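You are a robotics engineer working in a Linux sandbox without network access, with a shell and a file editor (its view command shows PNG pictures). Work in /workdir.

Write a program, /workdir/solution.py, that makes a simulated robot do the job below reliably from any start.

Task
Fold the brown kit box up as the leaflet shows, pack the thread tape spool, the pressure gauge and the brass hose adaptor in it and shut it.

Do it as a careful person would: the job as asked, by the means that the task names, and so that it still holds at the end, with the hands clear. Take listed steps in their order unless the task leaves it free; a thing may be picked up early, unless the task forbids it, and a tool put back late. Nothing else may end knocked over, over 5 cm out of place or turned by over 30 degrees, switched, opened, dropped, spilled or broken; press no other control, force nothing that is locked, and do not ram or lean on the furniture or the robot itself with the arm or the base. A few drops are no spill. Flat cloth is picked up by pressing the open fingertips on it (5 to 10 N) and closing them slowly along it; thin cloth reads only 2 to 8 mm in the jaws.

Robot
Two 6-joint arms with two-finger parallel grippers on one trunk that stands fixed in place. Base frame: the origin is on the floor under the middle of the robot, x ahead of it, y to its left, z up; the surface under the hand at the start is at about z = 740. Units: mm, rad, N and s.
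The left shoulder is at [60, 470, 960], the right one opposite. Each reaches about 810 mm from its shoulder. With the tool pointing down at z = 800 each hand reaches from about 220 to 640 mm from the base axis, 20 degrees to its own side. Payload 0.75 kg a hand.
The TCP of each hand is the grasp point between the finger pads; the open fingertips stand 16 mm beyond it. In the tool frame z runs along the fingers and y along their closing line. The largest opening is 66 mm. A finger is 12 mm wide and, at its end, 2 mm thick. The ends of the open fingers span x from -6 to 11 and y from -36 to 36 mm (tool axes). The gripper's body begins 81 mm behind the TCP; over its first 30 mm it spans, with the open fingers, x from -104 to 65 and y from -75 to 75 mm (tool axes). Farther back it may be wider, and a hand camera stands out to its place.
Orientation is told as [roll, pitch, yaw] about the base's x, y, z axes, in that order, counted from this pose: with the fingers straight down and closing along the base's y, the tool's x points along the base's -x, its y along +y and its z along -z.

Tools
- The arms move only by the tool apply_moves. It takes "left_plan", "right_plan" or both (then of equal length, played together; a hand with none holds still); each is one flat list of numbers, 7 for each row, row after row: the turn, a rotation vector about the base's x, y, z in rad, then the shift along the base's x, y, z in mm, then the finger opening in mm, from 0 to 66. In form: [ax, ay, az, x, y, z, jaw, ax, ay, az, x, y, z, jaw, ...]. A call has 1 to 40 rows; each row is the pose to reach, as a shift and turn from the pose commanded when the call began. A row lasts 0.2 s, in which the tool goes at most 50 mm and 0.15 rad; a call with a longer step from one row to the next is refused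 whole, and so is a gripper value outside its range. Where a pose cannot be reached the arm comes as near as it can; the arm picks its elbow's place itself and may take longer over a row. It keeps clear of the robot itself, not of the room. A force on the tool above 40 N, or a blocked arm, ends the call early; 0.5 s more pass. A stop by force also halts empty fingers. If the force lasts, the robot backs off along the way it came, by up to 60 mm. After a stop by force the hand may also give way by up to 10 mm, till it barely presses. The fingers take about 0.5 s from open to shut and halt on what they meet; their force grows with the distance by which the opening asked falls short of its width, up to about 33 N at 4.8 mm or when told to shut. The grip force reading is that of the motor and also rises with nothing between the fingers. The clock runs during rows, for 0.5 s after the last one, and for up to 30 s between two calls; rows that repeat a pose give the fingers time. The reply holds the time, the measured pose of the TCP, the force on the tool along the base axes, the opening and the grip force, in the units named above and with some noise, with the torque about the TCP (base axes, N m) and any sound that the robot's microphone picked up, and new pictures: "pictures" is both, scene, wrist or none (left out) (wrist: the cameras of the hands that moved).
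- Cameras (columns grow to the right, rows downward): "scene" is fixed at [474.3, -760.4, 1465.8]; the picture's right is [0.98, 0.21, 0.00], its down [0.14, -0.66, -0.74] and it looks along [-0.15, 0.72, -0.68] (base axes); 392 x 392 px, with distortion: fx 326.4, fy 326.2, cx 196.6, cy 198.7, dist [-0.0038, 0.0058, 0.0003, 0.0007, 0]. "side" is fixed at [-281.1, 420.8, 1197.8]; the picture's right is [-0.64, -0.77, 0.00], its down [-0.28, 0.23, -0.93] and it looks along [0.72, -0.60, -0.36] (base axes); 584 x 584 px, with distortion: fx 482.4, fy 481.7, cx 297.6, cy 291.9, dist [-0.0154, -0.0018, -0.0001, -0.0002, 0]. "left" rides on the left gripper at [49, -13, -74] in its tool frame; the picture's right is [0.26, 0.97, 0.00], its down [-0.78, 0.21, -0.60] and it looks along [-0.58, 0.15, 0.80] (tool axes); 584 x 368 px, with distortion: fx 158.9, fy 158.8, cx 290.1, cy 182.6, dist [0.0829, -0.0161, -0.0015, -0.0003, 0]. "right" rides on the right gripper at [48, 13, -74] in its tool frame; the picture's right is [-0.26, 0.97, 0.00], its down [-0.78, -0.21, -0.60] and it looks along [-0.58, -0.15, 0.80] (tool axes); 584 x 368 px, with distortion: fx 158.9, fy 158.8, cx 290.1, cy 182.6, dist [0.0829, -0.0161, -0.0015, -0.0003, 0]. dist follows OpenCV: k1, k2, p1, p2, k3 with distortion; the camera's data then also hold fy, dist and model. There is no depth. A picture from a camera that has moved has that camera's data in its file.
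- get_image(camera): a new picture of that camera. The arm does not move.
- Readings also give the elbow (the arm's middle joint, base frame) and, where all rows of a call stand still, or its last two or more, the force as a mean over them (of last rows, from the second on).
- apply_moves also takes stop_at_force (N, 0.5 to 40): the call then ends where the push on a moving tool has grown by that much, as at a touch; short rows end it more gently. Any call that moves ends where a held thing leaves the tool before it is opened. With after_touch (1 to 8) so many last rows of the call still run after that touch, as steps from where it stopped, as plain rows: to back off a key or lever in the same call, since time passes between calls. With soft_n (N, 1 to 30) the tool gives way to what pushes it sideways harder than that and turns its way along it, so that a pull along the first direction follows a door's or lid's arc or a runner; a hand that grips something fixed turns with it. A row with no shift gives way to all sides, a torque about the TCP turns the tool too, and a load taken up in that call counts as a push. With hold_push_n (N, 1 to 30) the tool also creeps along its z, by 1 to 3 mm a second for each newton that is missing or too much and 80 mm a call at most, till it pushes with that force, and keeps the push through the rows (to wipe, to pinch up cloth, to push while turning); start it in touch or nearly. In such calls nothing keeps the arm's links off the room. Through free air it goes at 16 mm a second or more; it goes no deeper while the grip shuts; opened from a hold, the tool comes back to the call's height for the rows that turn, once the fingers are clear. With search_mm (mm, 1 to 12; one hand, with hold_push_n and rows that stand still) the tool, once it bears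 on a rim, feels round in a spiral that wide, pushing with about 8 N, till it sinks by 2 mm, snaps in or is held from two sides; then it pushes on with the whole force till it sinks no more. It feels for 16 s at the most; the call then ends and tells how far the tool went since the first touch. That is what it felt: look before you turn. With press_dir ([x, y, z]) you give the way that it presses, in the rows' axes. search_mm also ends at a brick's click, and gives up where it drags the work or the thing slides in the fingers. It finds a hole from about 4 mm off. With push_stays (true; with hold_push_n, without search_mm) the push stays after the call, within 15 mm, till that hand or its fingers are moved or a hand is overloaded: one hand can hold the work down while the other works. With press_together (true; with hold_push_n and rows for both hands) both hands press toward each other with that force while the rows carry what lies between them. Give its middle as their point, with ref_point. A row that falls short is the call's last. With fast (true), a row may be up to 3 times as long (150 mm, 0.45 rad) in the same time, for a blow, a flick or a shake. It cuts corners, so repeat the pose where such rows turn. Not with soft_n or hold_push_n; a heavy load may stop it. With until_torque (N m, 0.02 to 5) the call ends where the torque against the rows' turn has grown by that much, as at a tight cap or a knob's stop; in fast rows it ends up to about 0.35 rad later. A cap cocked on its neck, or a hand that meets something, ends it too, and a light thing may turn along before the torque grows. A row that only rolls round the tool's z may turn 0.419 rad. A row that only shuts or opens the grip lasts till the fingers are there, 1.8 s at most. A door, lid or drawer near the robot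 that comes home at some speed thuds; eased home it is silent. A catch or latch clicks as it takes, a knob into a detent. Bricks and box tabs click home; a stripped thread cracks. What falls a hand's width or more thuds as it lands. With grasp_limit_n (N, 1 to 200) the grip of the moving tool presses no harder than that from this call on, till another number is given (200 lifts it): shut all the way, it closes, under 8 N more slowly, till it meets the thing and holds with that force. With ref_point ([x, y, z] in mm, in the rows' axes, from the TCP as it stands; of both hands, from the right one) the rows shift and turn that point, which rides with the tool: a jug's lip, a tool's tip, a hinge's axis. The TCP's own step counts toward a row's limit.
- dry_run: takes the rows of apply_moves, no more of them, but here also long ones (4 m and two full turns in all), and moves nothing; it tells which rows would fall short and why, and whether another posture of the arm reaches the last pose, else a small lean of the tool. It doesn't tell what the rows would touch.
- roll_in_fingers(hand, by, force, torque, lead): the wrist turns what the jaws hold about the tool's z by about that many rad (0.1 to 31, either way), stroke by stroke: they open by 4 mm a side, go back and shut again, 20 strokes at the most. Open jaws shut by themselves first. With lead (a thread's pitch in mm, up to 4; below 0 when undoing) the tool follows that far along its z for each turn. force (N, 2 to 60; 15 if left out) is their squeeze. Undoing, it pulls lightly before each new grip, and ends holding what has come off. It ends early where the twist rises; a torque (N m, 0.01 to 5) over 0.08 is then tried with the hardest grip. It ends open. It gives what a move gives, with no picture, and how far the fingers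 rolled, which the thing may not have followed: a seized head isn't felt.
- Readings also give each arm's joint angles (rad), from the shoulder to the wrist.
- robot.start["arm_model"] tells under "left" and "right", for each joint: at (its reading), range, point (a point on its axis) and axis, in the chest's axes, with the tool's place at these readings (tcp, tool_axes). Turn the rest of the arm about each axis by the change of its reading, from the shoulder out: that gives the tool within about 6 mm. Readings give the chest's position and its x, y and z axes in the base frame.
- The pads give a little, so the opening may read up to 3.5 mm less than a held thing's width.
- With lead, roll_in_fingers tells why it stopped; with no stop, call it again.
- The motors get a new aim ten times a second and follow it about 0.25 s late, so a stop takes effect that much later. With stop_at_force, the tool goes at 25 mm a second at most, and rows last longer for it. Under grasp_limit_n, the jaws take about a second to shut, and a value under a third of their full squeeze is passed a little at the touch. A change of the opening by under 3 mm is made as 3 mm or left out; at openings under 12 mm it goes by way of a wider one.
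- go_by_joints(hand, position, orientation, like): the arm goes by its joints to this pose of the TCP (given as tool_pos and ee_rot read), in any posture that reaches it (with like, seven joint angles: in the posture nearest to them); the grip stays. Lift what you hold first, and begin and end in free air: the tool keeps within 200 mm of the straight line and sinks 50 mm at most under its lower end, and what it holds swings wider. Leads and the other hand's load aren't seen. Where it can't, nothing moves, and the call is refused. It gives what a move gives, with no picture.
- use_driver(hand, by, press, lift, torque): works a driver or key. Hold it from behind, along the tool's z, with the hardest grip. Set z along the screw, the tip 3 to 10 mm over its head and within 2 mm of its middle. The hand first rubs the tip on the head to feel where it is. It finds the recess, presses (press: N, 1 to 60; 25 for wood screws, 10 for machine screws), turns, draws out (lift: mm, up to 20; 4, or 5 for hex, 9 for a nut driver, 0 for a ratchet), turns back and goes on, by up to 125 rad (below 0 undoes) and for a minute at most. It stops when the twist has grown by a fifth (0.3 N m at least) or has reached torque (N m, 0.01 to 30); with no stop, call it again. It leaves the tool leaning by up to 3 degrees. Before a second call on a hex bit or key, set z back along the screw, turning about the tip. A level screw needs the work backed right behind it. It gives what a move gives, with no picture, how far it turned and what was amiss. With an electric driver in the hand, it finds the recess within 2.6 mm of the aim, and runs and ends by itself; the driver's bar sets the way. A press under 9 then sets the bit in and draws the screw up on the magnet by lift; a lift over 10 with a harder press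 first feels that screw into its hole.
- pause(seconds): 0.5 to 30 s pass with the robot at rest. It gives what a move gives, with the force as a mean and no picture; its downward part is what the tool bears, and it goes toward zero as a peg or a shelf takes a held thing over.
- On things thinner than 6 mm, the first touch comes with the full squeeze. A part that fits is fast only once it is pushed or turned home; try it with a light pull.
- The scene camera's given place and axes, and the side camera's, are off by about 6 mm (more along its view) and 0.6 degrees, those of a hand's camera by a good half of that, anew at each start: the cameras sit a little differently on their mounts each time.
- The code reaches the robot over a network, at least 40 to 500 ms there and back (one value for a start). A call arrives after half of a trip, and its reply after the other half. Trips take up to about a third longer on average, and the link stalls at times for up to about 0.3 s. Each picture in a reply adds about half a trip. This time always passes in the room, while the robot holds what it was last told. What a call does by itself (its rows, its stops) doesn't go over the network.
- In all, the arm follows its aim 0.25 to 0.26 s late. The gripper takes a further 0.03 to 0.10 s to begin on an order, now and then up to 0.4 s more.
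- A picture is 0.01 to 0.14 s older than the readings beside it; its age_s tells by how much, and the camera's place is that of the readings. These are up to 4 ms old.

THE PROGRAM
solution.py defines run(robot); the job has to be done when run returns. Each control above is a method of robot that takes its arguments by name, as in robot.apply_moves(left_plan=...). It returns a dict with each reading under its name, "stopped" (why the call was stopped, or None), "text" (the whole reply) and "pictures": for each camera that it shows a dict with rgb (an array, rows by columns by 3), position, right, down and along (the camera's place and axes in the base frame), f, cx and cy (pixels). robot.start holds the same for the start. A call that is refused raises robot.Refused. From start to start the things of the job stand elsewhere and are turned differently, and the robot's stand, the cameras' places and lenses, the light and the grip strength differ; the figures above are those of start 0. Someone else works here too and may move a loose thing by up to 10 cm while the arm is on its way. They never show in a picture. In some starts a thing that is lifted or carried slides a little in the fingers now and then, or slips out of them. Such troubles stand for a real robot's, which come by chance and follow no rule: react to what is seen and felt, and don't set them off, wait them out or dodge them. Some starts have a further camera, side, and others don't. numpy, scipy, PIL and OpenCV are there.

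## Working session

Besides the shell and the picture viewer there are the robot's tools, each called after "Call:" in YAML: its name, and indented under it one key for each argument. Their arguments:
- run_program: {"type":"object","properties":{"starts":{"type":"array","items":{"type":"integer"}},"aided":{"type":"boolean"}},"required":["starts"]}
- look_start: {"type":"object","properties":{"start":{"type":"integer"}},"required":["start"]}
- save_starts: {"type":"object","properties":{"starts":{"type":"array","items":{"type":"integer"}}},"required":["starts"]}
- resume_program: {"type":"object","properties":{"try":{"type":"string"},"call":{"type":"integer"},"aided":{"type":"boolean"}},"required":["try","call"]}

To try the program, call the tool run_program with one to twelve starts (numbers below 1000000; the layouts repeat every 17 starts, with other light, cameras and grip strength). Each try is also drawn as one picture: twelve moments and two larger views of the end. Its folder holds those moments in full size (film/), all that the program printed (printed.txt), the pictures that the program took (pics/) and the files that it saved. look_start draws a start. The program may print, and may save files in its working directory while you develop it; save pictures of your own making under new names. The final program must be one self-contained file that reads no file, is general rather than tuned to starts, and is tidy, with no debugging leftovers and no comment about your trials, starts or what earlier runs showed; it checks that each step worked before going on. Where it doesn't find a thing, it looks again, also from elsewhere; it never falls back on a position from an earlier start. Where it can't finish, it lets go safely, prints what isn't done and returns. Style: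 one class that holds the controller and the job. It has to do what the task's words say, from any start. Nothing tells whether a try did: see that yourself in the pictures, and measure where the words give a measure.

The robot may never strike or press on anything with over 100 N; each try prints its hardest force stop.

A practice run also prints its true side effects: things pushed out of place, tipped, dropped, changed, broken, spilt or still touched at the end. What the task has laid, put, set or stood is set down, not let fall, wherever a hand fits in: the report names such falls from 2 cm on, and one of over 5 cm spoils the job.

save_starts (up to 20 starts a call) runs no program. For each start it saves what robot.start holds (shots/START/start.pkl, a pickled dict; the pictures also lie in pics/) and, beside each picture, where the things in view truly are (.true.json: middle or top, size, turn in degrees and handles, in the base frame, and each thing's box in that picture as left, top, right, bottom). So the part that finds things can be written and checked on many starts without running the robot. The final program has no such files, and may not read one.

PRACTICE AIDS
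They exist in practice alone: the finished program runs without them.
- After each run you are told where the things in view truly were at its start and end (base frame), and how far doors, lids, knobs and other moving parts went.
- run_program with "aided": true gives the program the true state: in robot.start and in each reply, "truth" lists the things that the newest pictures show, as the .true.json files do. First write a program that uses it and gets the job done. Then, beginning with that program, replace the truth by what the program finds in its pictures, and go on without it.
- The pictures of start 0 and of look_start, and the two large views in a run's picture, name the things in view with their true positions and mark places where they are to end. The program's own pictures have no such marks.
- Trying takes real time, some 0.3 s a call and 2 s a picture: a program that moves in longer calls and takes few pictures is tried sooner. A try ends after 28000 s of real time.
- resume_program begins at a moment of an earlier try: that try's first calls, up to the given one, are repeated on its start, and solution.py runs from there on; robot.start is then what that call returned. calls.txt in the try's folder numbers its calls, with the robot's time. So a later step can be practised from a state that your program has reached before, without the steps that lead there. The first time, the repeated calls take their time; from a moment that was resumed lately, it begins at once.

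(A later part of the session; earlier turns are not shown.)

```bash
cd /workdir && ls && wc -l part_*.py core.py && cat solution.py && cat build.sh && cat devc.py
```

```text
__pycache__
an.py
an2.py
an3.py
an4.py
box.py
build.sh
cal.pkl
core.py
dev.py
dev2.py
dev3.py
devc.py
dry.py
e1.py
e2.py
e3.py
e4.py
e5.py
ed.py
exp_lid.py
fit0.py
fitfinger.py
geo.py
kin.py
lg.sh
m1.txt
m2.txt
mk.sh
mock.py
mock.txt
mount.py
old1
p1.py
part_head.py
part_job.py
part_motion.py
part_plan.py
part_vision.py
pics
runs
shots
show.py
solution.py
start0
t1.py
t2.py
t3.py
t4.py
t5.py
t6.py
t7.py
t8.py
t9.py
tools.py
top.py
trial.py
v
v1.py
v2.py
   254 part_head.py
   931 part_job.py
   185 part_motion.py
   355 part_plan.py
   356 part_vision.py
  2081 core.py
  4162 total
import sys; sys.path.insert(0,'/workdir')
from devc import *
def run(robot): session(robot, probing=True)
cd /workdir; cat part_head.py part_motion.py part_vision.py part_plan.py part_job.py > core.py
import os
os.environ.setdefault('OMP_NUM_THREADS','1')
import sys, pickle, time, traceback
from core import *
np.set_printoptions(precision=1,suppress=True,linewidth=220)
TRUE={'front':'front wall','top':'wall top','inner':'inner wall','back':'back wall','lid':'lid','flap':'lid flap'}
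for e,w in (('+','right'),('-','left')): TRUE.update({'side'+e:w+' side','front ear'+e:w+' front ear','back ear'+e:w+' back ear','wing'+e:w+' lid wing'})
N={'spool':'thread tape spool','gauge':'pressure gauge','adaptor':'brass hose adaptor'}
def brief(x):
    if isinstance(x,(float,np.floating)): return f'{x:.1f}'
    if isinstance(x,np.ndarray): return '('+' '.join(brief(float(v)) for v in x.ravel())+')'
    if isinstance(x,(tuple,list)): return '['+' '.join(map(brief,x))+']'
    if isinstance(x,dict): return '{'+' '.join(f'{k}:{brief(v)}' for k,v in x.items())+'}'
    return str(x)
def deg(p): return np.r_[p[:2],np.degrees(p[2])]
class Tap:
    def __init__(s,robot): s.r=robot; s.n=0; s.log=[]; s.true={}; s.fresh=set(); s.start=robot.start; s.Refused=robot.Refused; s.take(robot.start)
    def take(s,o):
        if o.get('truth'): s.fresh=set()
        for t in o.get('truth') or []: n=t['name'].replace('brown kit box ',''); s.true[n]=t; s.fresh.add(n)
        for l in o.get('text','').split('\n'):
            if s.n and any(w in l for w in ('sound','click','hear','out of reach','thud')): print(f'   [{s.n}] !',l[:200])
        if o.get('stopped'): print(f'   [{s.n}] stopped',o['stopped'],o['left_force'],o['right_force'])
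    def __getattr__(s,name):
        def f(**k):
            o=getattr(s.r,name)(**k); s.n+=1; s.take(o); return o
        return f
class Dev(KitBoxJob):
    probing=False; until=None
    def __init__(s,robot,state=None):
        sys.stdout=open('out.txt','w',buffering=1); tap=Tap(robot); s.fits=[]
        if state:
            s.__dict__.update(pickle.load(open(state,'rb'))); tap.n=s.n0; tap.true={**s.true0,**tap.true}; s.robot=tap; s.reading.update(robot.start); s.fits=[]; [s.__dict__.setdefault(k,v) for k,v in dict(arm_gap=6,stuck=set(),packers=[]).items()]
        else: super().__init__(tap)
    def keep(s,tag=''):
        d={k:v for k,v in s.__dict__.items() if k not in('robot','fits','until','probing')}; d['reading']={k:v for k,v in s.reading.items() if k not in('pictures','truth')}
        d['n0']=s.robot.n; d['true0']=s.robot.true; pickle.dump(d,open(f'state{s.robot.n}.pkl','wb')); print('== state',s.robot.n,tag,'t',s.reading['time_s'],'cpu',round(time.process_time()))
        if s.until and s.until(s): raise KeyboardInterrupt
    def note(s,*a): print(f'[{s.robot.n}]',*map(brief,a))
    def true_folds(s): return {k:s.robot.true[n]['now'] for k,n in TRUE.items() if n in s.robot.true}
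    def true_part(s,name):
        t=s.robot.true.get(N[name]); return t and np.array([*t['centre'][:2],np.radians(t['yaw']-90)])
    def true_box(s):
        b=s.robot.true.get('brown kit box'); return b and np.array([*b['centre'][:2],np.radians(b['yaw'])])
    def shot(s,camera,reply=None):
        p=super().shot(camera,reply); p['n']=s.robot.n; return p
    def record(s,kind,shots,**k):
        rec=dict(kind=kind,n=s.robot.n,shots=[{k:v for k,v in x.items() if k!='image'} for x in shots],state=s.state.copy(),doubt=s.doubt.copy(),looked=dict(s.looked_from),folds=s.true_folds(),fresh=set(s.robot.fresh),true={k:v for k,v in s.robot.true.items() if 'now' not in v},mount=s.mount,balance=dict(s.balance),**k)
        s.fits.append(rec); return rec
    def fit(s,shots,*a,**k):
        rec=s.record('fit',shots); n=super().fit(shots,*a,**k); rec['after']=s.state.copy(); return n
    def spot_part(s,name,shots,middle,span):
        s.record('part',shots,args=(name,middle,span),edges=s.edges); return super().spot_part(name,shots,middle,span)
    def measure(s,shots,*a):
        s.record('measure',shots,args=a); return super().measure(shots,*a)
    def probe(s,h,tag,look=True):
        if look and s.probing: s.record('probe',[s.shot(h)],tag=tag)
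        B,t=s.box(); tb=s.true_box(); own=s.folds(); tf=s.true_folds(); shown=getattr(s,'shown',{})
        f={k:(v,own[k]) for k,v in tf.items() if abs(v-shown.get(k,0))>2 or (not look and abs(v-own[k])>7)}; s.shown={**shown,**{k:v[0] for k,v in f.items()}}
        s.note(tag,h[0],'tip',(s.pose(h)[1]-t)@B,'miss',(s.pose(h)[1]-s.pose(h,s.aim[h])[1])@B,'F',np.array(s.reading[h+'_force'])@B,'jaw',s.reading[h+'_opening'],'box',deg(s.place()),'' if tb is None else deg(np.r_[(s.place()-tb)[:2],wrap((s.place()-tb)[2])]),f)
    def end(s):
        pickle.dump(s.fits,open('fits.pkl','wb')); sys.stdout.flush()
def session(robot,f=lambda d:d.work(),state=None,cls=Dev,**k):
    d=cls(robot,state); d.__dict__.update(k)
    try: f(d)
    except KeyboardInterrupt: pass
    except Exception: traceback.print_exc(file=sys.stdout)
    finally: d.end()
```

```bash
cd /workdir && cat part_head.py part_motion.py
```

```text
"""Fold the kit box, pack the spool, the gauge and the adaptor in it and shut it.

Lengths are in mm, angles of the card in degrees, everything else in radians.
The box frame lies in the middle of the base: x along its long side, y toward the lid.
"""
import re
from collections import namedtuple

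import cv2
import numpy as np
from scipy.sparse import coo_matrix
from scipy.sparse.csgraph import dijkstra
from scipy.spatial import ConvexHull
from scipy.spatial.transform import Rotation

HANDS = ('left', 'right')
OTHER = {'left': 'right', 'right': 'left'}
X, Y, Z = np.eye(3)
TABLE = 740.0
PLATE = (200.0, 876.0)                       # the robot's own plate reaches to this x and z
PUSH_JAW = 30.0                              # the opening when one pad pushes a panel
LIFT_PUSHES = (14.0, 17.0, 19.0)             # how hard it pushes at a panel's edge to lift it by friction, try by try
BRACE = 0.6                                  # the share of a push that the holding hand takes up
HALF = 1.4                                   # half the thickness of the card

# The arms: links, limits, joint friction (as lag) and joint stiffness (N mm / rad).
UPPER, FORE, HAND = np.array([59.5, 0, 300.0]), 300.0, 199.7
Q_LOW = np.array([-3.05, -1.81, 0.04, -3.05, 0.15, -3.05])
Q_HIGH = np.array([3.05, 1.22, 3.10, 3.05, 2.19, 3.05])
PLAY = np.array([3.9, 11.8, 8.0, 2.7, 2.6, 5.5]) / 1000
STIFF = np.array([75, 265, 200, 55, 200, 15]) * 1000.0
DOWN = np.diag([-1.0, 1.0, -1.0])            # the tool pointing straight down
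TIP = np.array([4.3, 0, 15.7])               # from the TCP to the middle of the fingertips

# The gripper as balls (x, y, z, radius) about TIP; those of a finger move with the jaw.
FINGER_BALLS = np.array([[0, 1, -5, 6], [-1, 4, -16, 9], [-2, 8, -32, 14], [-3, 13, -52, 20], [-4, 17, -76, 25]])
BODY_BALLS = np.array([[-4, -56, -110, 26], [-4, -20, -110, 28], [-4, 20, -110, 28], [-4, 56, -110, 26],
                       [44, -10, -94, 21], [44, 10, -94, 21], [-85, 0, -135, 38], [-45, 0, -140, 32],
                       [-4, 0, -150, 36], [-4, 0, -185, 38], [-4, 0, -218, 46]])
# Corners of one finger about TIP, y from its pad: at its end and 30 mm up.
FINGER_END = np.array([[4.9, 0, 0.4], [4.9, 2, 0.4], [-4.9, 2, -0.4], [-4.9, 0, -0.4]])
FINGER_UP = np.array([[10.7, 0, -30], [10.7, 14.5, -30], [-15.6, 14.5, -30], [-15.6, 0, -30]])


def mirrored(half):
    return half + [(-x, y) for x, y in half[::-1]]


# The blank: name -> parent, a point of the crease, the way the panel lies from it, outline.
PANELS = {
    'base': (None, (0, 0), (0, 1), mirrored([(81.5, -66.6), (81.5, 66.6)])),
    'front': ('base', (0, -66.6), (0, -1), mirrored([(81.5, -117.5), (81.5, -66.6)])),
    'top': ('front', (0, -117.5), (0, -1), mirrored([(79.5, -124.4), (79.5, -117.5)])),
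    'inner': ('top', (0, -124.4), (0, -1), mirrored([(77, -171.9), (79.3, -124.4)])),
    'back': ('base', (0, 66.6), (0, 1), mirrored([(80.3, 66.6), (80.3, 117.7)])),
    'lid': ('back', (0, 117.7), (0, 1), mirrored([(77.5, 117.7), (77.5, 240.6)])),
    'flap': ('lid', (0, 240.6), (0, 1), mirrored([(72.3, 240.6), (60.5, 282.6)])),
}
for end, sign in (('+', 1), ('-', -1)):
    for name, parent, crease, way, corners in (
            ('side', 'base', (81.5, 0), (1, 0), [(81.5, -63.3), (132.9, -63.3), (132.9, 63.3), (81.5, 63.3)]),
            ('front ear', 'side' + end, (0, -63.3), (0, -1),
             [(83.1, -121.4), (121, -121.4), (130.9, -101.4), (130.9, -63.3), (83.1, -63.3)]),
            ('back ear', 'side' + end, (0, 63.3), (0, 1),
             [(83.1, 63.3), (130.9, 63.3), (130.9, 101.4), (121, 121.4), (83.1, 121.4)]),
            ('wing', 'lid', (77.3, 0), (1, 0),
             [(77.3, 122.5), (94.7, 130.8), (109.8, 150.7), (120.1, 171.2), (120.1, 216.8), (77.3, 233.5)])):
        PANELS[name + end] = (parent, (sign * crease[0], crease[1]), (sign * way[0], way[1]),
                              [(sign * x, y) for x, y in corners][::sign])
NAMES = list(PANELS)
HINGES = NAMES[1:]

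# The panels that are raised by their edge and pressed over: where they are lifted and where pushed on,
# the spots (x, y, dislike) at which the other hand may hold the card down, the angle to press them to,
# the crease's force at the edge, the extra force at the end and the seconds that it is kept up,
# and the angle that they spring back to and the least that will do.
Overfold = namedtuple('Overfold', 'edge further spots most crease pry dwell rest least')
OVERFOLDS = {'flap': Overfold((0, 282.6), (0, 282.6), [(x, y, ((y - 195) / 30) ** 2 + (x / 15) ** 2)
                                                       for x in (-20, 0, 20) for y in (150, 170, 190)], 108, 4.8, 0, 0, 57, 45)}
for end, sign in (('+', 1), ('-', -1)):
    OVERFOLDS['side' + end] = Overfold((sign * 132.9, 25), (sign * 132.9, -20), [
        (-sign * x, y, ((y - 30) / 45) ** 2) for x in (20, 40, 58) for y in (15, 40, 55, 80)], 155, 3.8, 8, 8, 93, 87.5)
    OVERFOLDS['wing' + end] = Overfold((sign * 120.1, 190), (sign * 120.1, 200), [
        (-sign * x, y, ((y - 180) / 40) ** 2 + (x / 60) ** 2) for x in (10, 25, 40) for y in (140, 160, 180, 205, 225)], 158, 3.6, 0, 8, 96, 89)
EAR_SPOTS = [(x, y, .3 * (abs(y) > 60)) for x in (-40, 0, 40) for y in (-150, -95, -30, 30, 95, 150, 200)]
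FRONT_SPOTS = [(x, y, (x / 40) ** 2 + ((y - 5) / 22) ** 2) for x in (-25, 0, 25) for y in (5, 16, 27)]

MAT = np.array([85.0, 125.0, 100.0])         # the colour of the table's mat, to which pictures are balanced
# The leaflet's board: half its width, its height, and how far it leans back from its foot.
LEAFLET = (210.0, 265.0, 135.0)
# The parts: radius, height, width in the jaws, their colour from above and the radii at which it shows.
PARTS = {
    'adaptor': (20.0, 22.0, 36.0, 'brass', (14,)),
    'spool': (27.0, 18.0, 54.0, 'red', (23.5,)),
    'gauge': (21.5, 21.0, 43.0, 'white', (6, 14)),
}
# Where they go in the box (x, y, the stem's yaw), and along which yaw the jaws close there.
BERTHS = {'adaptor': ((8, 30, 0), 0), 'spool': ((-38, -3, 0), np.pi / 2), 'gauge': ((42, -10, np.pi), np.pi / 2)}
STEM = 37.0                                  # how far the gauge's stem reaches from the middle of its dial

# What is estimated from the pictures: the errors of arms and cameras, and the box.
SLOT, SPREAD = {}, []
for key, spread in (
        *[(hand, [.02, .015, .02, .05, .04, .045] + [2] * 3 + [1.5] * 3 + [.005] * 3) for hand in HANDS],
        *[(hand + ' here', [1.1] * 3 + [.005] * 3) for hand in HANDS],
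        *[(camera, [6] * 3 + [.011] * 3) for camera in ('scene', 'side')],
        ('box', [20, 20, .1]), ('folds', [.01] * len(HINGES))):
    SLOT[key] = slice(len(SPREAD), len(SPREAD) + len(spread))
    SPREAD += spread
SPREAD = np.array(SPREAD, float)


def turn(vector):
    return Rotation.from_rotvec(vector).as_matrix()


def turn_of(matrix):
    return Rotation.from_matrix(matrix).as_rotvec()


def about(axis, angle):
    """Rotation matrices about the y (1) or z (2) axis, for any array of angles."""
    angle = np.asarray(angle, float)
    a, b = (axis + 1) % 3, (axis + 2) % 3
    out = np.zeros(angle.shape + (3, 3))
    out[..., axis, axis] = 1
    out[..., a, a] = out[..., b, b] = np.cos(angle)
    out[..., b, a] = np.sin(angle)
    out[..., a, b] = -np.sin(angle)
    return out


def unit(v):
    return v / (np.linalg.norm(v, axis=-1, keepdims=True) + 1e-12)


def apply(matrix, v):
    return (matrix @ np.asarray(v, float)[..., None])[..., 0]


def wrap(angle):
    return (angle + np.pi) % (2 * np.pi) - np.pi


def leaning(toward, tilt, roll=0):
    """The tool tilted so that it points down and toward an azimuth, rolled first (degrees)."""
    a = np.radians(toward)
    return turn(np.radians(tilt) * np.array([np.sin(a), -np.cos(a), 0])) @ about(2, np.radians(roll)) @ DOWN


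def project(view, points):
    """Pixels of points in a view; points behind the lens land far outside the picture."""
    p = (points - view['eye']) @ view['axes']
    depth = np.maximum(p[..., 2], 1e-3)
    x, y = p[..., 0] / depth, p[..., 1] / depth
    k1, k2, p1, p2, _ = view['dist']
    r2 = np.minimum(x * x + y * y, 6)
    gain = 1 + k1 * r2 + k2 * r2 * r2
    u = (x * gain + 2 * p1 * x * y + p2 * (r2 + 2 * x * x)) * view['f'] + view['cx']
    v = (y * gain + p1 * (r2 + 2 * y * y) + 2 * p2 * x * y) * view['fy'] + view['cy']
    return np.where(((p[..., 2] < 1) | (r2 > 5))[..., None], -1e3, np.stack([u, v], -1))


def sample(image, pixels):
    pixels = np.asarray(pixels, np.float32)
    return cv2.remap(image, pixels[..., 0], pixels[..., 1], cv2.INTER_LINEAR)


def colours(image):
    """Which pixels of a balanced picture show which stuff."""
    r, g, b = np.moveaxis(image, -1, 0)
    warm, yellow = (r - g) / (r + g + 8), (g - b) / (g + b + 8)
    return {'mat': (warm < -.08) & (yellow > .02) & (g > 28),
            'card': (warm > .02) & (yellow > .07) & (abs(yellow - warm - .02) < .1) & (r > 42),
            'brass': (warm > -.02) & (yellow - warm > .13) & (r > 60),
            'red': (warm - yellow > .14) & (r > 80),
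            'white': (b > 135) & (abs(warm) < .06) & (yellow < .06)}


def grid(*ticks):
    """All combinations of the values in some lists, one to a row."""
    return np.stack(np.meshgrid(*ticks, indexing='ij'), -1).reshape(-1, len(ticks)).astype(float)


def ring(radius, height, count=12):
    return about(2, np.arange(count) * 2 * np.pi / count) @ [radius, 0, height]


def placed(points, places):
    """Points of a thing as they lie in the room when it stands on the table at places (x, y, yaw)."""
    places = np.asarray(places, float)
    return points @ np.swapaxes(about(2, places[..., 2]), -1, -2) + (places * [1, 1, 0] + TABLE * Z)[..., None, :]


def best_place(score, middle, span, step, rounds=3):
    """Search a grid of places (x, y, yaw) for the highest score, then finer ones around it."""
    span, step = np.array(span, float), np.array(step, float)
    for _ in range(rounds):
        places = middle + grid(*[np.arange(-round(a / b), round(a / b) + 1) * b for a, b in zip(span, step)])
        scores = np.concatenate([score(some) for some in np.array_split(places, len(places) // 2000 + 1)])
        middle, span, step = places[scores.argmax()], np.minimum(span, step * 4 / 3), step / 3
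    return middle, scores.max()


def peak(values, index):
    """The offset from an index to the top of the parabola through its neighbours, row by row."""
    rows = np.arange(len(index))
    a, b, c = (values[rows, index + k] for k in (-1, 0, 1))
    return np.clip((a - c) / np.minimum(2 * (a - 2 * b + c), -1e-6), -1, 1)


# The ways to hold the tool that the planner picks from, in the box frame: (toward, tilt, roll).
STANCES = np.array([(toward, tilt, roll) for tilt in (0, 10, 20, 30, 40, 50)
                    for toward in (range(0, 360, 30) if tilt else [0]) for roll in range(0, 360, 30)], float)
STANCE_AXES = np.array([leaning(*stance) for stance in STANCES])

# The ways in which a hand might do a step: for each, the tool's axes and the fingertips at some
# poses, and how much it is disliked. Touching says that the fingers are meant to meet the card;
# push is the force that the hand exerts at the first pose; at so many last poses it works alone.
Track = namedtuple('Track', 'axes tips jaw dislike touching push alone', defaults=[np.zeros(3), 0])


def track(axes, tips, jaw, dislike, touching=True):
    tips = np.broadcast_to(tips, (len(axes),) + np.shape(tips)[-2:])
    axes = np.broadcast_to(axes if axes.ndim == 4 else axes[:, None], tips.shape + (3,))
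    return Track(axes, tips, jaw, dislike + np.zeros(len(axes)), touching)


def carried(ways, start, goal):
    """A track as it goes along with a thing from one place (x, y, yaw) to another, or to many."""
    goal = np.asarray(goal)[..., None, None, :]
    swing = about(2, goal[..., 2] - start[2])
    return ways._replace(axes=swing @ ways.axes, tips=apply(swing, ways.tips - start * [1, 1, 0]) + goal * [1, 1, 0],
                         push=swing[..., 0, 0, :, :] @ ways.push)


def in_company(ways):
    """A track without the poses at which the other hand has left."""
    count = ways.tips.shape[-2] - ways.alone
    return ways._replace(axes=ways.axes[..., :count, :, :], tips=ways.tips[..., :count, :], alone=0)


def hand_balls(axes, tip, jaw):
    """The centres and radii of balls that fill a gripper, the fingers first, for any array of poses."""
    finger = FINGER_BALLS + np.array([0, jaw / 2, 0, 0])
    own = np.r_[finger, finger * [1, -1, 1, 1], BODY_BALLS]
    return tip[..., None, :] + own[:, :3] @ np.swapaxes(axes, -1, -2), own[:, 3]


def balls_at(points, radius):
    points = np.reshape(points, (-1, 3))
    return np.c_[points, np.full(len(points), radius)]


class KitBoxJob:
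    """The controller of both arms, what they see, and the job."""

    def __init__(self, robot):
        self.robot = robot
        self.reading = dict(robot.start)
        self.fixed = [c for c in ('scene', 'side') if c in robot.start['pictures']]
        chest = np.array(robot.start['chest position'])
        self.shoulder = {h: chest + robot.start['arm_model'][h]['point'][1] for h in HANDS}
        self.state, self.doubt = np.zeros(len(SPREAD)), np.diag(SPREAD ** 2)
        self.state[SLOT['box']] = 420, 100, 0
        self.mount, self.looked_from, self.balance = {}, {}, {}
        self.aim = {h: self.joints(h) for h in HANDS}
        self.command = {h: (DOWN, self.read_pose(h)[1]) for h in HANDS}
        self.jaw = {h: float(np.clip(self.reading[h + '_opening'], 0, 66)) for h in HANDS}
        self.load = {h: np.zeros(3) for h in HANDS}
        self.drift = {h: np.zeros(6) for h in HANDS}
        self.lag = {h: np.r_[0, 0, -9, np.zeros(3), 0, -.005, -.004, 0, 0, 0, -.015, 0, PLAY] for h in HANDS}
        self.lag_doubt = {h: np.diag(np.r_[[3.0] * 3, [.002] * 3, [.008] * 6, .015, .015, PLAY * .25] ** 2)
                          for h in HANDS}
        self.obstacles, self.edges = np.zeros((0, 3)), np.array([[0, 0, -1e3]])
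        self.parts, self.packed, self.stuck, self.packers = {}, set(), set(), []
        self.holder, self.heard, self.arm_gap = None, '', 6
        self.pressed, self.done = {}, []

    # ---- the arms -------------------------------------------------------------------------

    def arm_pose(self, hand, q):
        """Tool axes, TCP, elbow and wrist at joint angles q, as the robot reckons them."""
        waist = about(2, q[..., 0])
        elbow = self.shoulder[hand] + waist @ about(1, q[..., 1]) @ UPPER
        forearm = waist @ about(1, q[..., 1] + q[..., 2])
        wrist = elbow + forearm[..., 2] * FORE
        axes = forearm @ about(2, q[..., 3]) @ about(1, q[..., 4]) @ about(2, q[..., 5])
        return axes, wrist + axes[..., 2] * HAND, elbow, wrist

    def arm_joints(self, hand, axes, tcp):
        """The inverse of arm_pose, elbow up; a pose too far away puts the elbow past its limit."""
        w = tcp - axes[..., 2] * HAND - self.shoulder[hand]
        far, upper, bend = np.linalg.norm(w, axis=-1), np.linalg.norm(UPPER), np.arctan2(UPPER[0], UPPER[2])
        q0 = np.arctan2(w[..., 1], w[..., 0])
        inner = np.arccos(np.clip((far ** 2 - upper ** 2 - FORE ** 2) / (2 * upper * FORE), -1, 1))
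        q1 = (np.arctan2(np.hypot(w[..., 0], w[..., 1]), w[..., 2]) - bend
              - np.arctan2(FORE * np.sin(inner), upper + FORE * np.cos(inner)))
        q2 = inner + bend - np.maximum(far - upper - FORE + 1, 0)
        m = np.swapaxes(about(2, q0) @ about(1, q1 + q2), -1, -2) @ axes
        return np.stack([q0, q1, q2, np.arctan2(m[..., 1, 2], m[..., 0, 2]), np.arccos(np.clip(m[..., 2, 2], -1, 1)),
                         np.arctan2(m[..., 2, 1], -m[..., 2, 0])], -1)

    def jacobian(self, hand, q):
        axes, tcp, elbow, wrist = self.arm_pose(hand, q)
        waist = about(2, q[..., 0])
        forearm = waist @ about(1, q[..., 1] + q[..., 2])
        spin = np.stack([waist[..., 2], waist[..., 1], waist[..., 1], forearm[..., 2],
                         (forearm @ about(2, q[..., 3]))[..., 1], axes[..., 2]], -2)
        levers = np.stack([tcp - self.shoulder[hand]] * 2 + [tcp - elbow] + [tcp - wrist] * 3, -2)
        return np.swapaxes(np.concatenate([np.cross(spin, levers), spin], -1), -1, -2)

    def read_pose(self, hand):
        axes = Rotation.from_euler('xyz', self.reading[hand + '_ee_rot']).as_matrix() @ DOWN
        return axes, np.array(self.reading[hand + '_tool_pos'], float)

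    def joints(self, hand):
        return self.arm_joints(hand, *self.read_pose(hand))

    def pose(self, hand, q=None, state=None):
        """Where the hand truly is (tool axes, fingertips) when its joints read q."""
        state = self.state if state is None else state
        error, here = state[SLOT[hand]], state[SLOT[hand + ' here']]
        axes, tcp = self.arm_pose(hand, (self.joints(hand) if q is None else q) + error[:6])[:2]
        return axes @ turn(error[12:] + here[3:]), tcp + axes @ (TIP + error[9:12]) + error[6:9] + here[:3]

    def joints_for(self, hand, axes, tip):
        """The inverse of pose."""
        error, here = self.state[SLOT[hand]], self.state[SLOT[hand + ' here']]
        axes = axes @ turn(error[12:] + here[3:]).T
        return self.arm_joints(hand, axes, tip - axes @ (TIP + error[9:12]) - error[6:9] - here[:3]) - error[:6]

    def lag_terms(self, hand, q, drift):
        """How the command has to lead the tool, per coefficient: offset, sag and friction."""
        J = self.jacobian(hand, q)
        _, _, elbow, wrist = self.arm_pose(hand, q)
        lever = [np.hypot(*(wrist - self.shoulder[hand])[:2]) / 500, np.hypot(*(wrist - elbow)[:2]) / 300]
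        return np.hstack([np.eye(6), J, J[:, 1:3] * lever, J * drift]), J

    def rows_along(self, hand, stops, step=25.0):
        """Rows (joints, jaw, force) on straight lines through stops: (axes, tip, jaw, force), None to keep."""
        now = (*self.pose(hand, self.aim[hand]), self.jaw[hand], self.load[hand])
        rows = []
        for stop in stops:
            to = tuple(a if b is None else b for a, b in zip(now, (*stop, None, None, None, None)))
            swing = turn_of(to[0] @ now[0].T)
            count = max(1, np.linalg.norm(to[1] - now[1]) / step, np.linalg.norm(swing) / min(.11, step / 90),
                        np.linalg.norm(to[3] - now[3]) / 3)
            for t in np.linspace(0, 1, int(np.ceil(count)) + 1)[1:]:
                tip, jaw, force = (a + (b - a) * t for a, b in zip(now[1:], to[1:]))
                rows.append((self.joints_for(hand, turn(swing * t) @ now[0], tip), jaw, force))
            now = to
        return rows

    def commands(self, hand, rows):
        """The poses to command so that a hand follows some rows, each with the state that it leaves."""
        last, drift, (axes, tcp), plan = self.aim[hand], self.drift[hand], self.command[hand], []
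        for q, jaw, force in rows:
            if (q < Q_LOW).any() or (q > Q_HIGH).any():
                raise RuntimeError(f'the {hand} arm cannot reach a pose')
            drift, last = np.clip(drift + (q - last) / .002, -1, 1), q
            terms, J = self.lag_terms(hand, q, drift)
            lead = terms @ self.lag[hand] + J @ (J[:3].T @ force / STIFF)
            want = self.arm_pose(hand, q)
            swing, shift = turn_of(turn(lead[3:]) @ want[0] @ axes.T), want[1] + lead[:3] - tcp
            axes = turn(swing * min(1, .148 / (np.linalg.norm(swing) + 1e-9))) @ axes
            tcp = tcp + shift * min(1, 49 / (np.linalg.norm(shift) + 1e-9))
            plan.append((axes, tcp, jaw, q, drift, force))
        return plan

    def play(self, rows, rest=1, free=True, carrying=False, pictures=None, **options):
        """Run rows for one hand or both; free says that they end touching nothing.

        Card that slips from between the fingers stops the robot too; then the rest of the rows is run.
        """
        count = max(len(own) for own in rows.values()) + rest
        rows = {hand: own + own[-1:] * (count - len(own)) for hand, own in rows.items()}
        plans = {hand: self.commands(hand, own) for hand, own in rows.items()}
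        for first in range(0, count, 40):
            call = dict(options, pictures=pictures) if pictures and first + 40 >= count else dict(options)
            for hand, plan in plans.items():
                axes0, tcp0 = self.command[hand]
                call[hand + '_plan'] = [float(v) for axes, tcp, jaw, *_ in plan[first:first + 40]
                                        for v in (*turn_of(axes @ axes0.T), *(tcp - tcp0), np.clip(jaw, 0, 66))]
            reply = self.take_in(self.robot.apply_moves(**call))
            trouble = reply['stopped'] or ''.join(re.findall(r'out of reach.*', reply['text']))
            row = re.search(r'row (\d+)', trouble)
            done = min(count, first + (int(row[1]) - 1 if row else 40))
            for hand, plan in plans.items():
                if done:
                    axes, tcp, self.jaw[hand], self.aim[hand], self.drift[hand], self.load[hand] = plan[done - 1]
                    self.command[hand] = (axes, tcp)
                if trouble:
                    self.lose_track(hand, bool(reply['stopped']))
            if 'left the tool' in trouble and not carrying:
                return self.play({hand: own[min(done, count - 1):] for hand, own in rows.items()}, 1, free, False, pictures, **options)
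            if trouble:
                self.arm_gap += 8 * ('other arm' in trouble)
                raise RuntimeError(f'a move ended early ({trouble})')
        for hand in plans:
            if free and hand != self.holder:
                self.learn_lag(hand)

    def take_in(self, reply):
        self.reading.update(reply)
        self.heard += ''.join(line for line in reply['text'].splitlines() if line.startswith('heard'))
        return reply

    def lose_track(self, hand, backed_off):
        """After a call that ended early the command is known only roughly; a stop makes the hand rest where it is."""
        if backed_off:
            self.aim[hand], self.command[hand] = self.joints(hand), self.read_pose(hand)
            self.drift[hand], self.load[hand] = np.zeros(6), np.zeros(3)
            self.lag[hand][:6] -= self.lag_terms(hand, self.aim[hand], self.drift[hand])[0] @ self.lag[hand]
        self.lag_doubt[hand][:6, :6] += np.diag([8.0] * 3 + [.02] * 3) ** 2

    def learn_lag(self, hand):
        terms, J = self.lag_terms(hand, self.aim[hand], self.drift[hand])
        miss = J @ (self.aim[hand] - self.joints(hand))
        doubt = self.lag_doubt[hand]
        doubt[:6, :6] += np.diag([.4] * 3 + [.0005] * 3) ** 2
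        expected = terms @ doubt @ terms.T + np.diag([.9] * 3 + [.004] * 3) ** 2
        surprise = miss @ np.linalg.solve(expected, miss)
        gain = doubt @ terms.T @ np.linalg.inv(expected * max(1, surprise / 25))
        self.lag[hand] += gain @ miss
        doubt -= gain @ terms @ doubt

    def move(self, hand, stops, step=25.0, **how):
        """Move one hand; a hand that holds the box down leans against the push."""
        rows = {hand: self.rows_along(hand, stops, step)}
        other = OTHER[hand]
        if other == self.holder and not how.get('free', True):
            rows[other] = [(self.aim[other], self.jaw[other], np.r_[-BRACE * force[:2], self.load[other][2]])
                           for _, _, force in rows[hand]]
        self.play(rows, **how)

    def wait(self, seconds):
        self.take_in(self.robot.pause(seconds=seconds))
```

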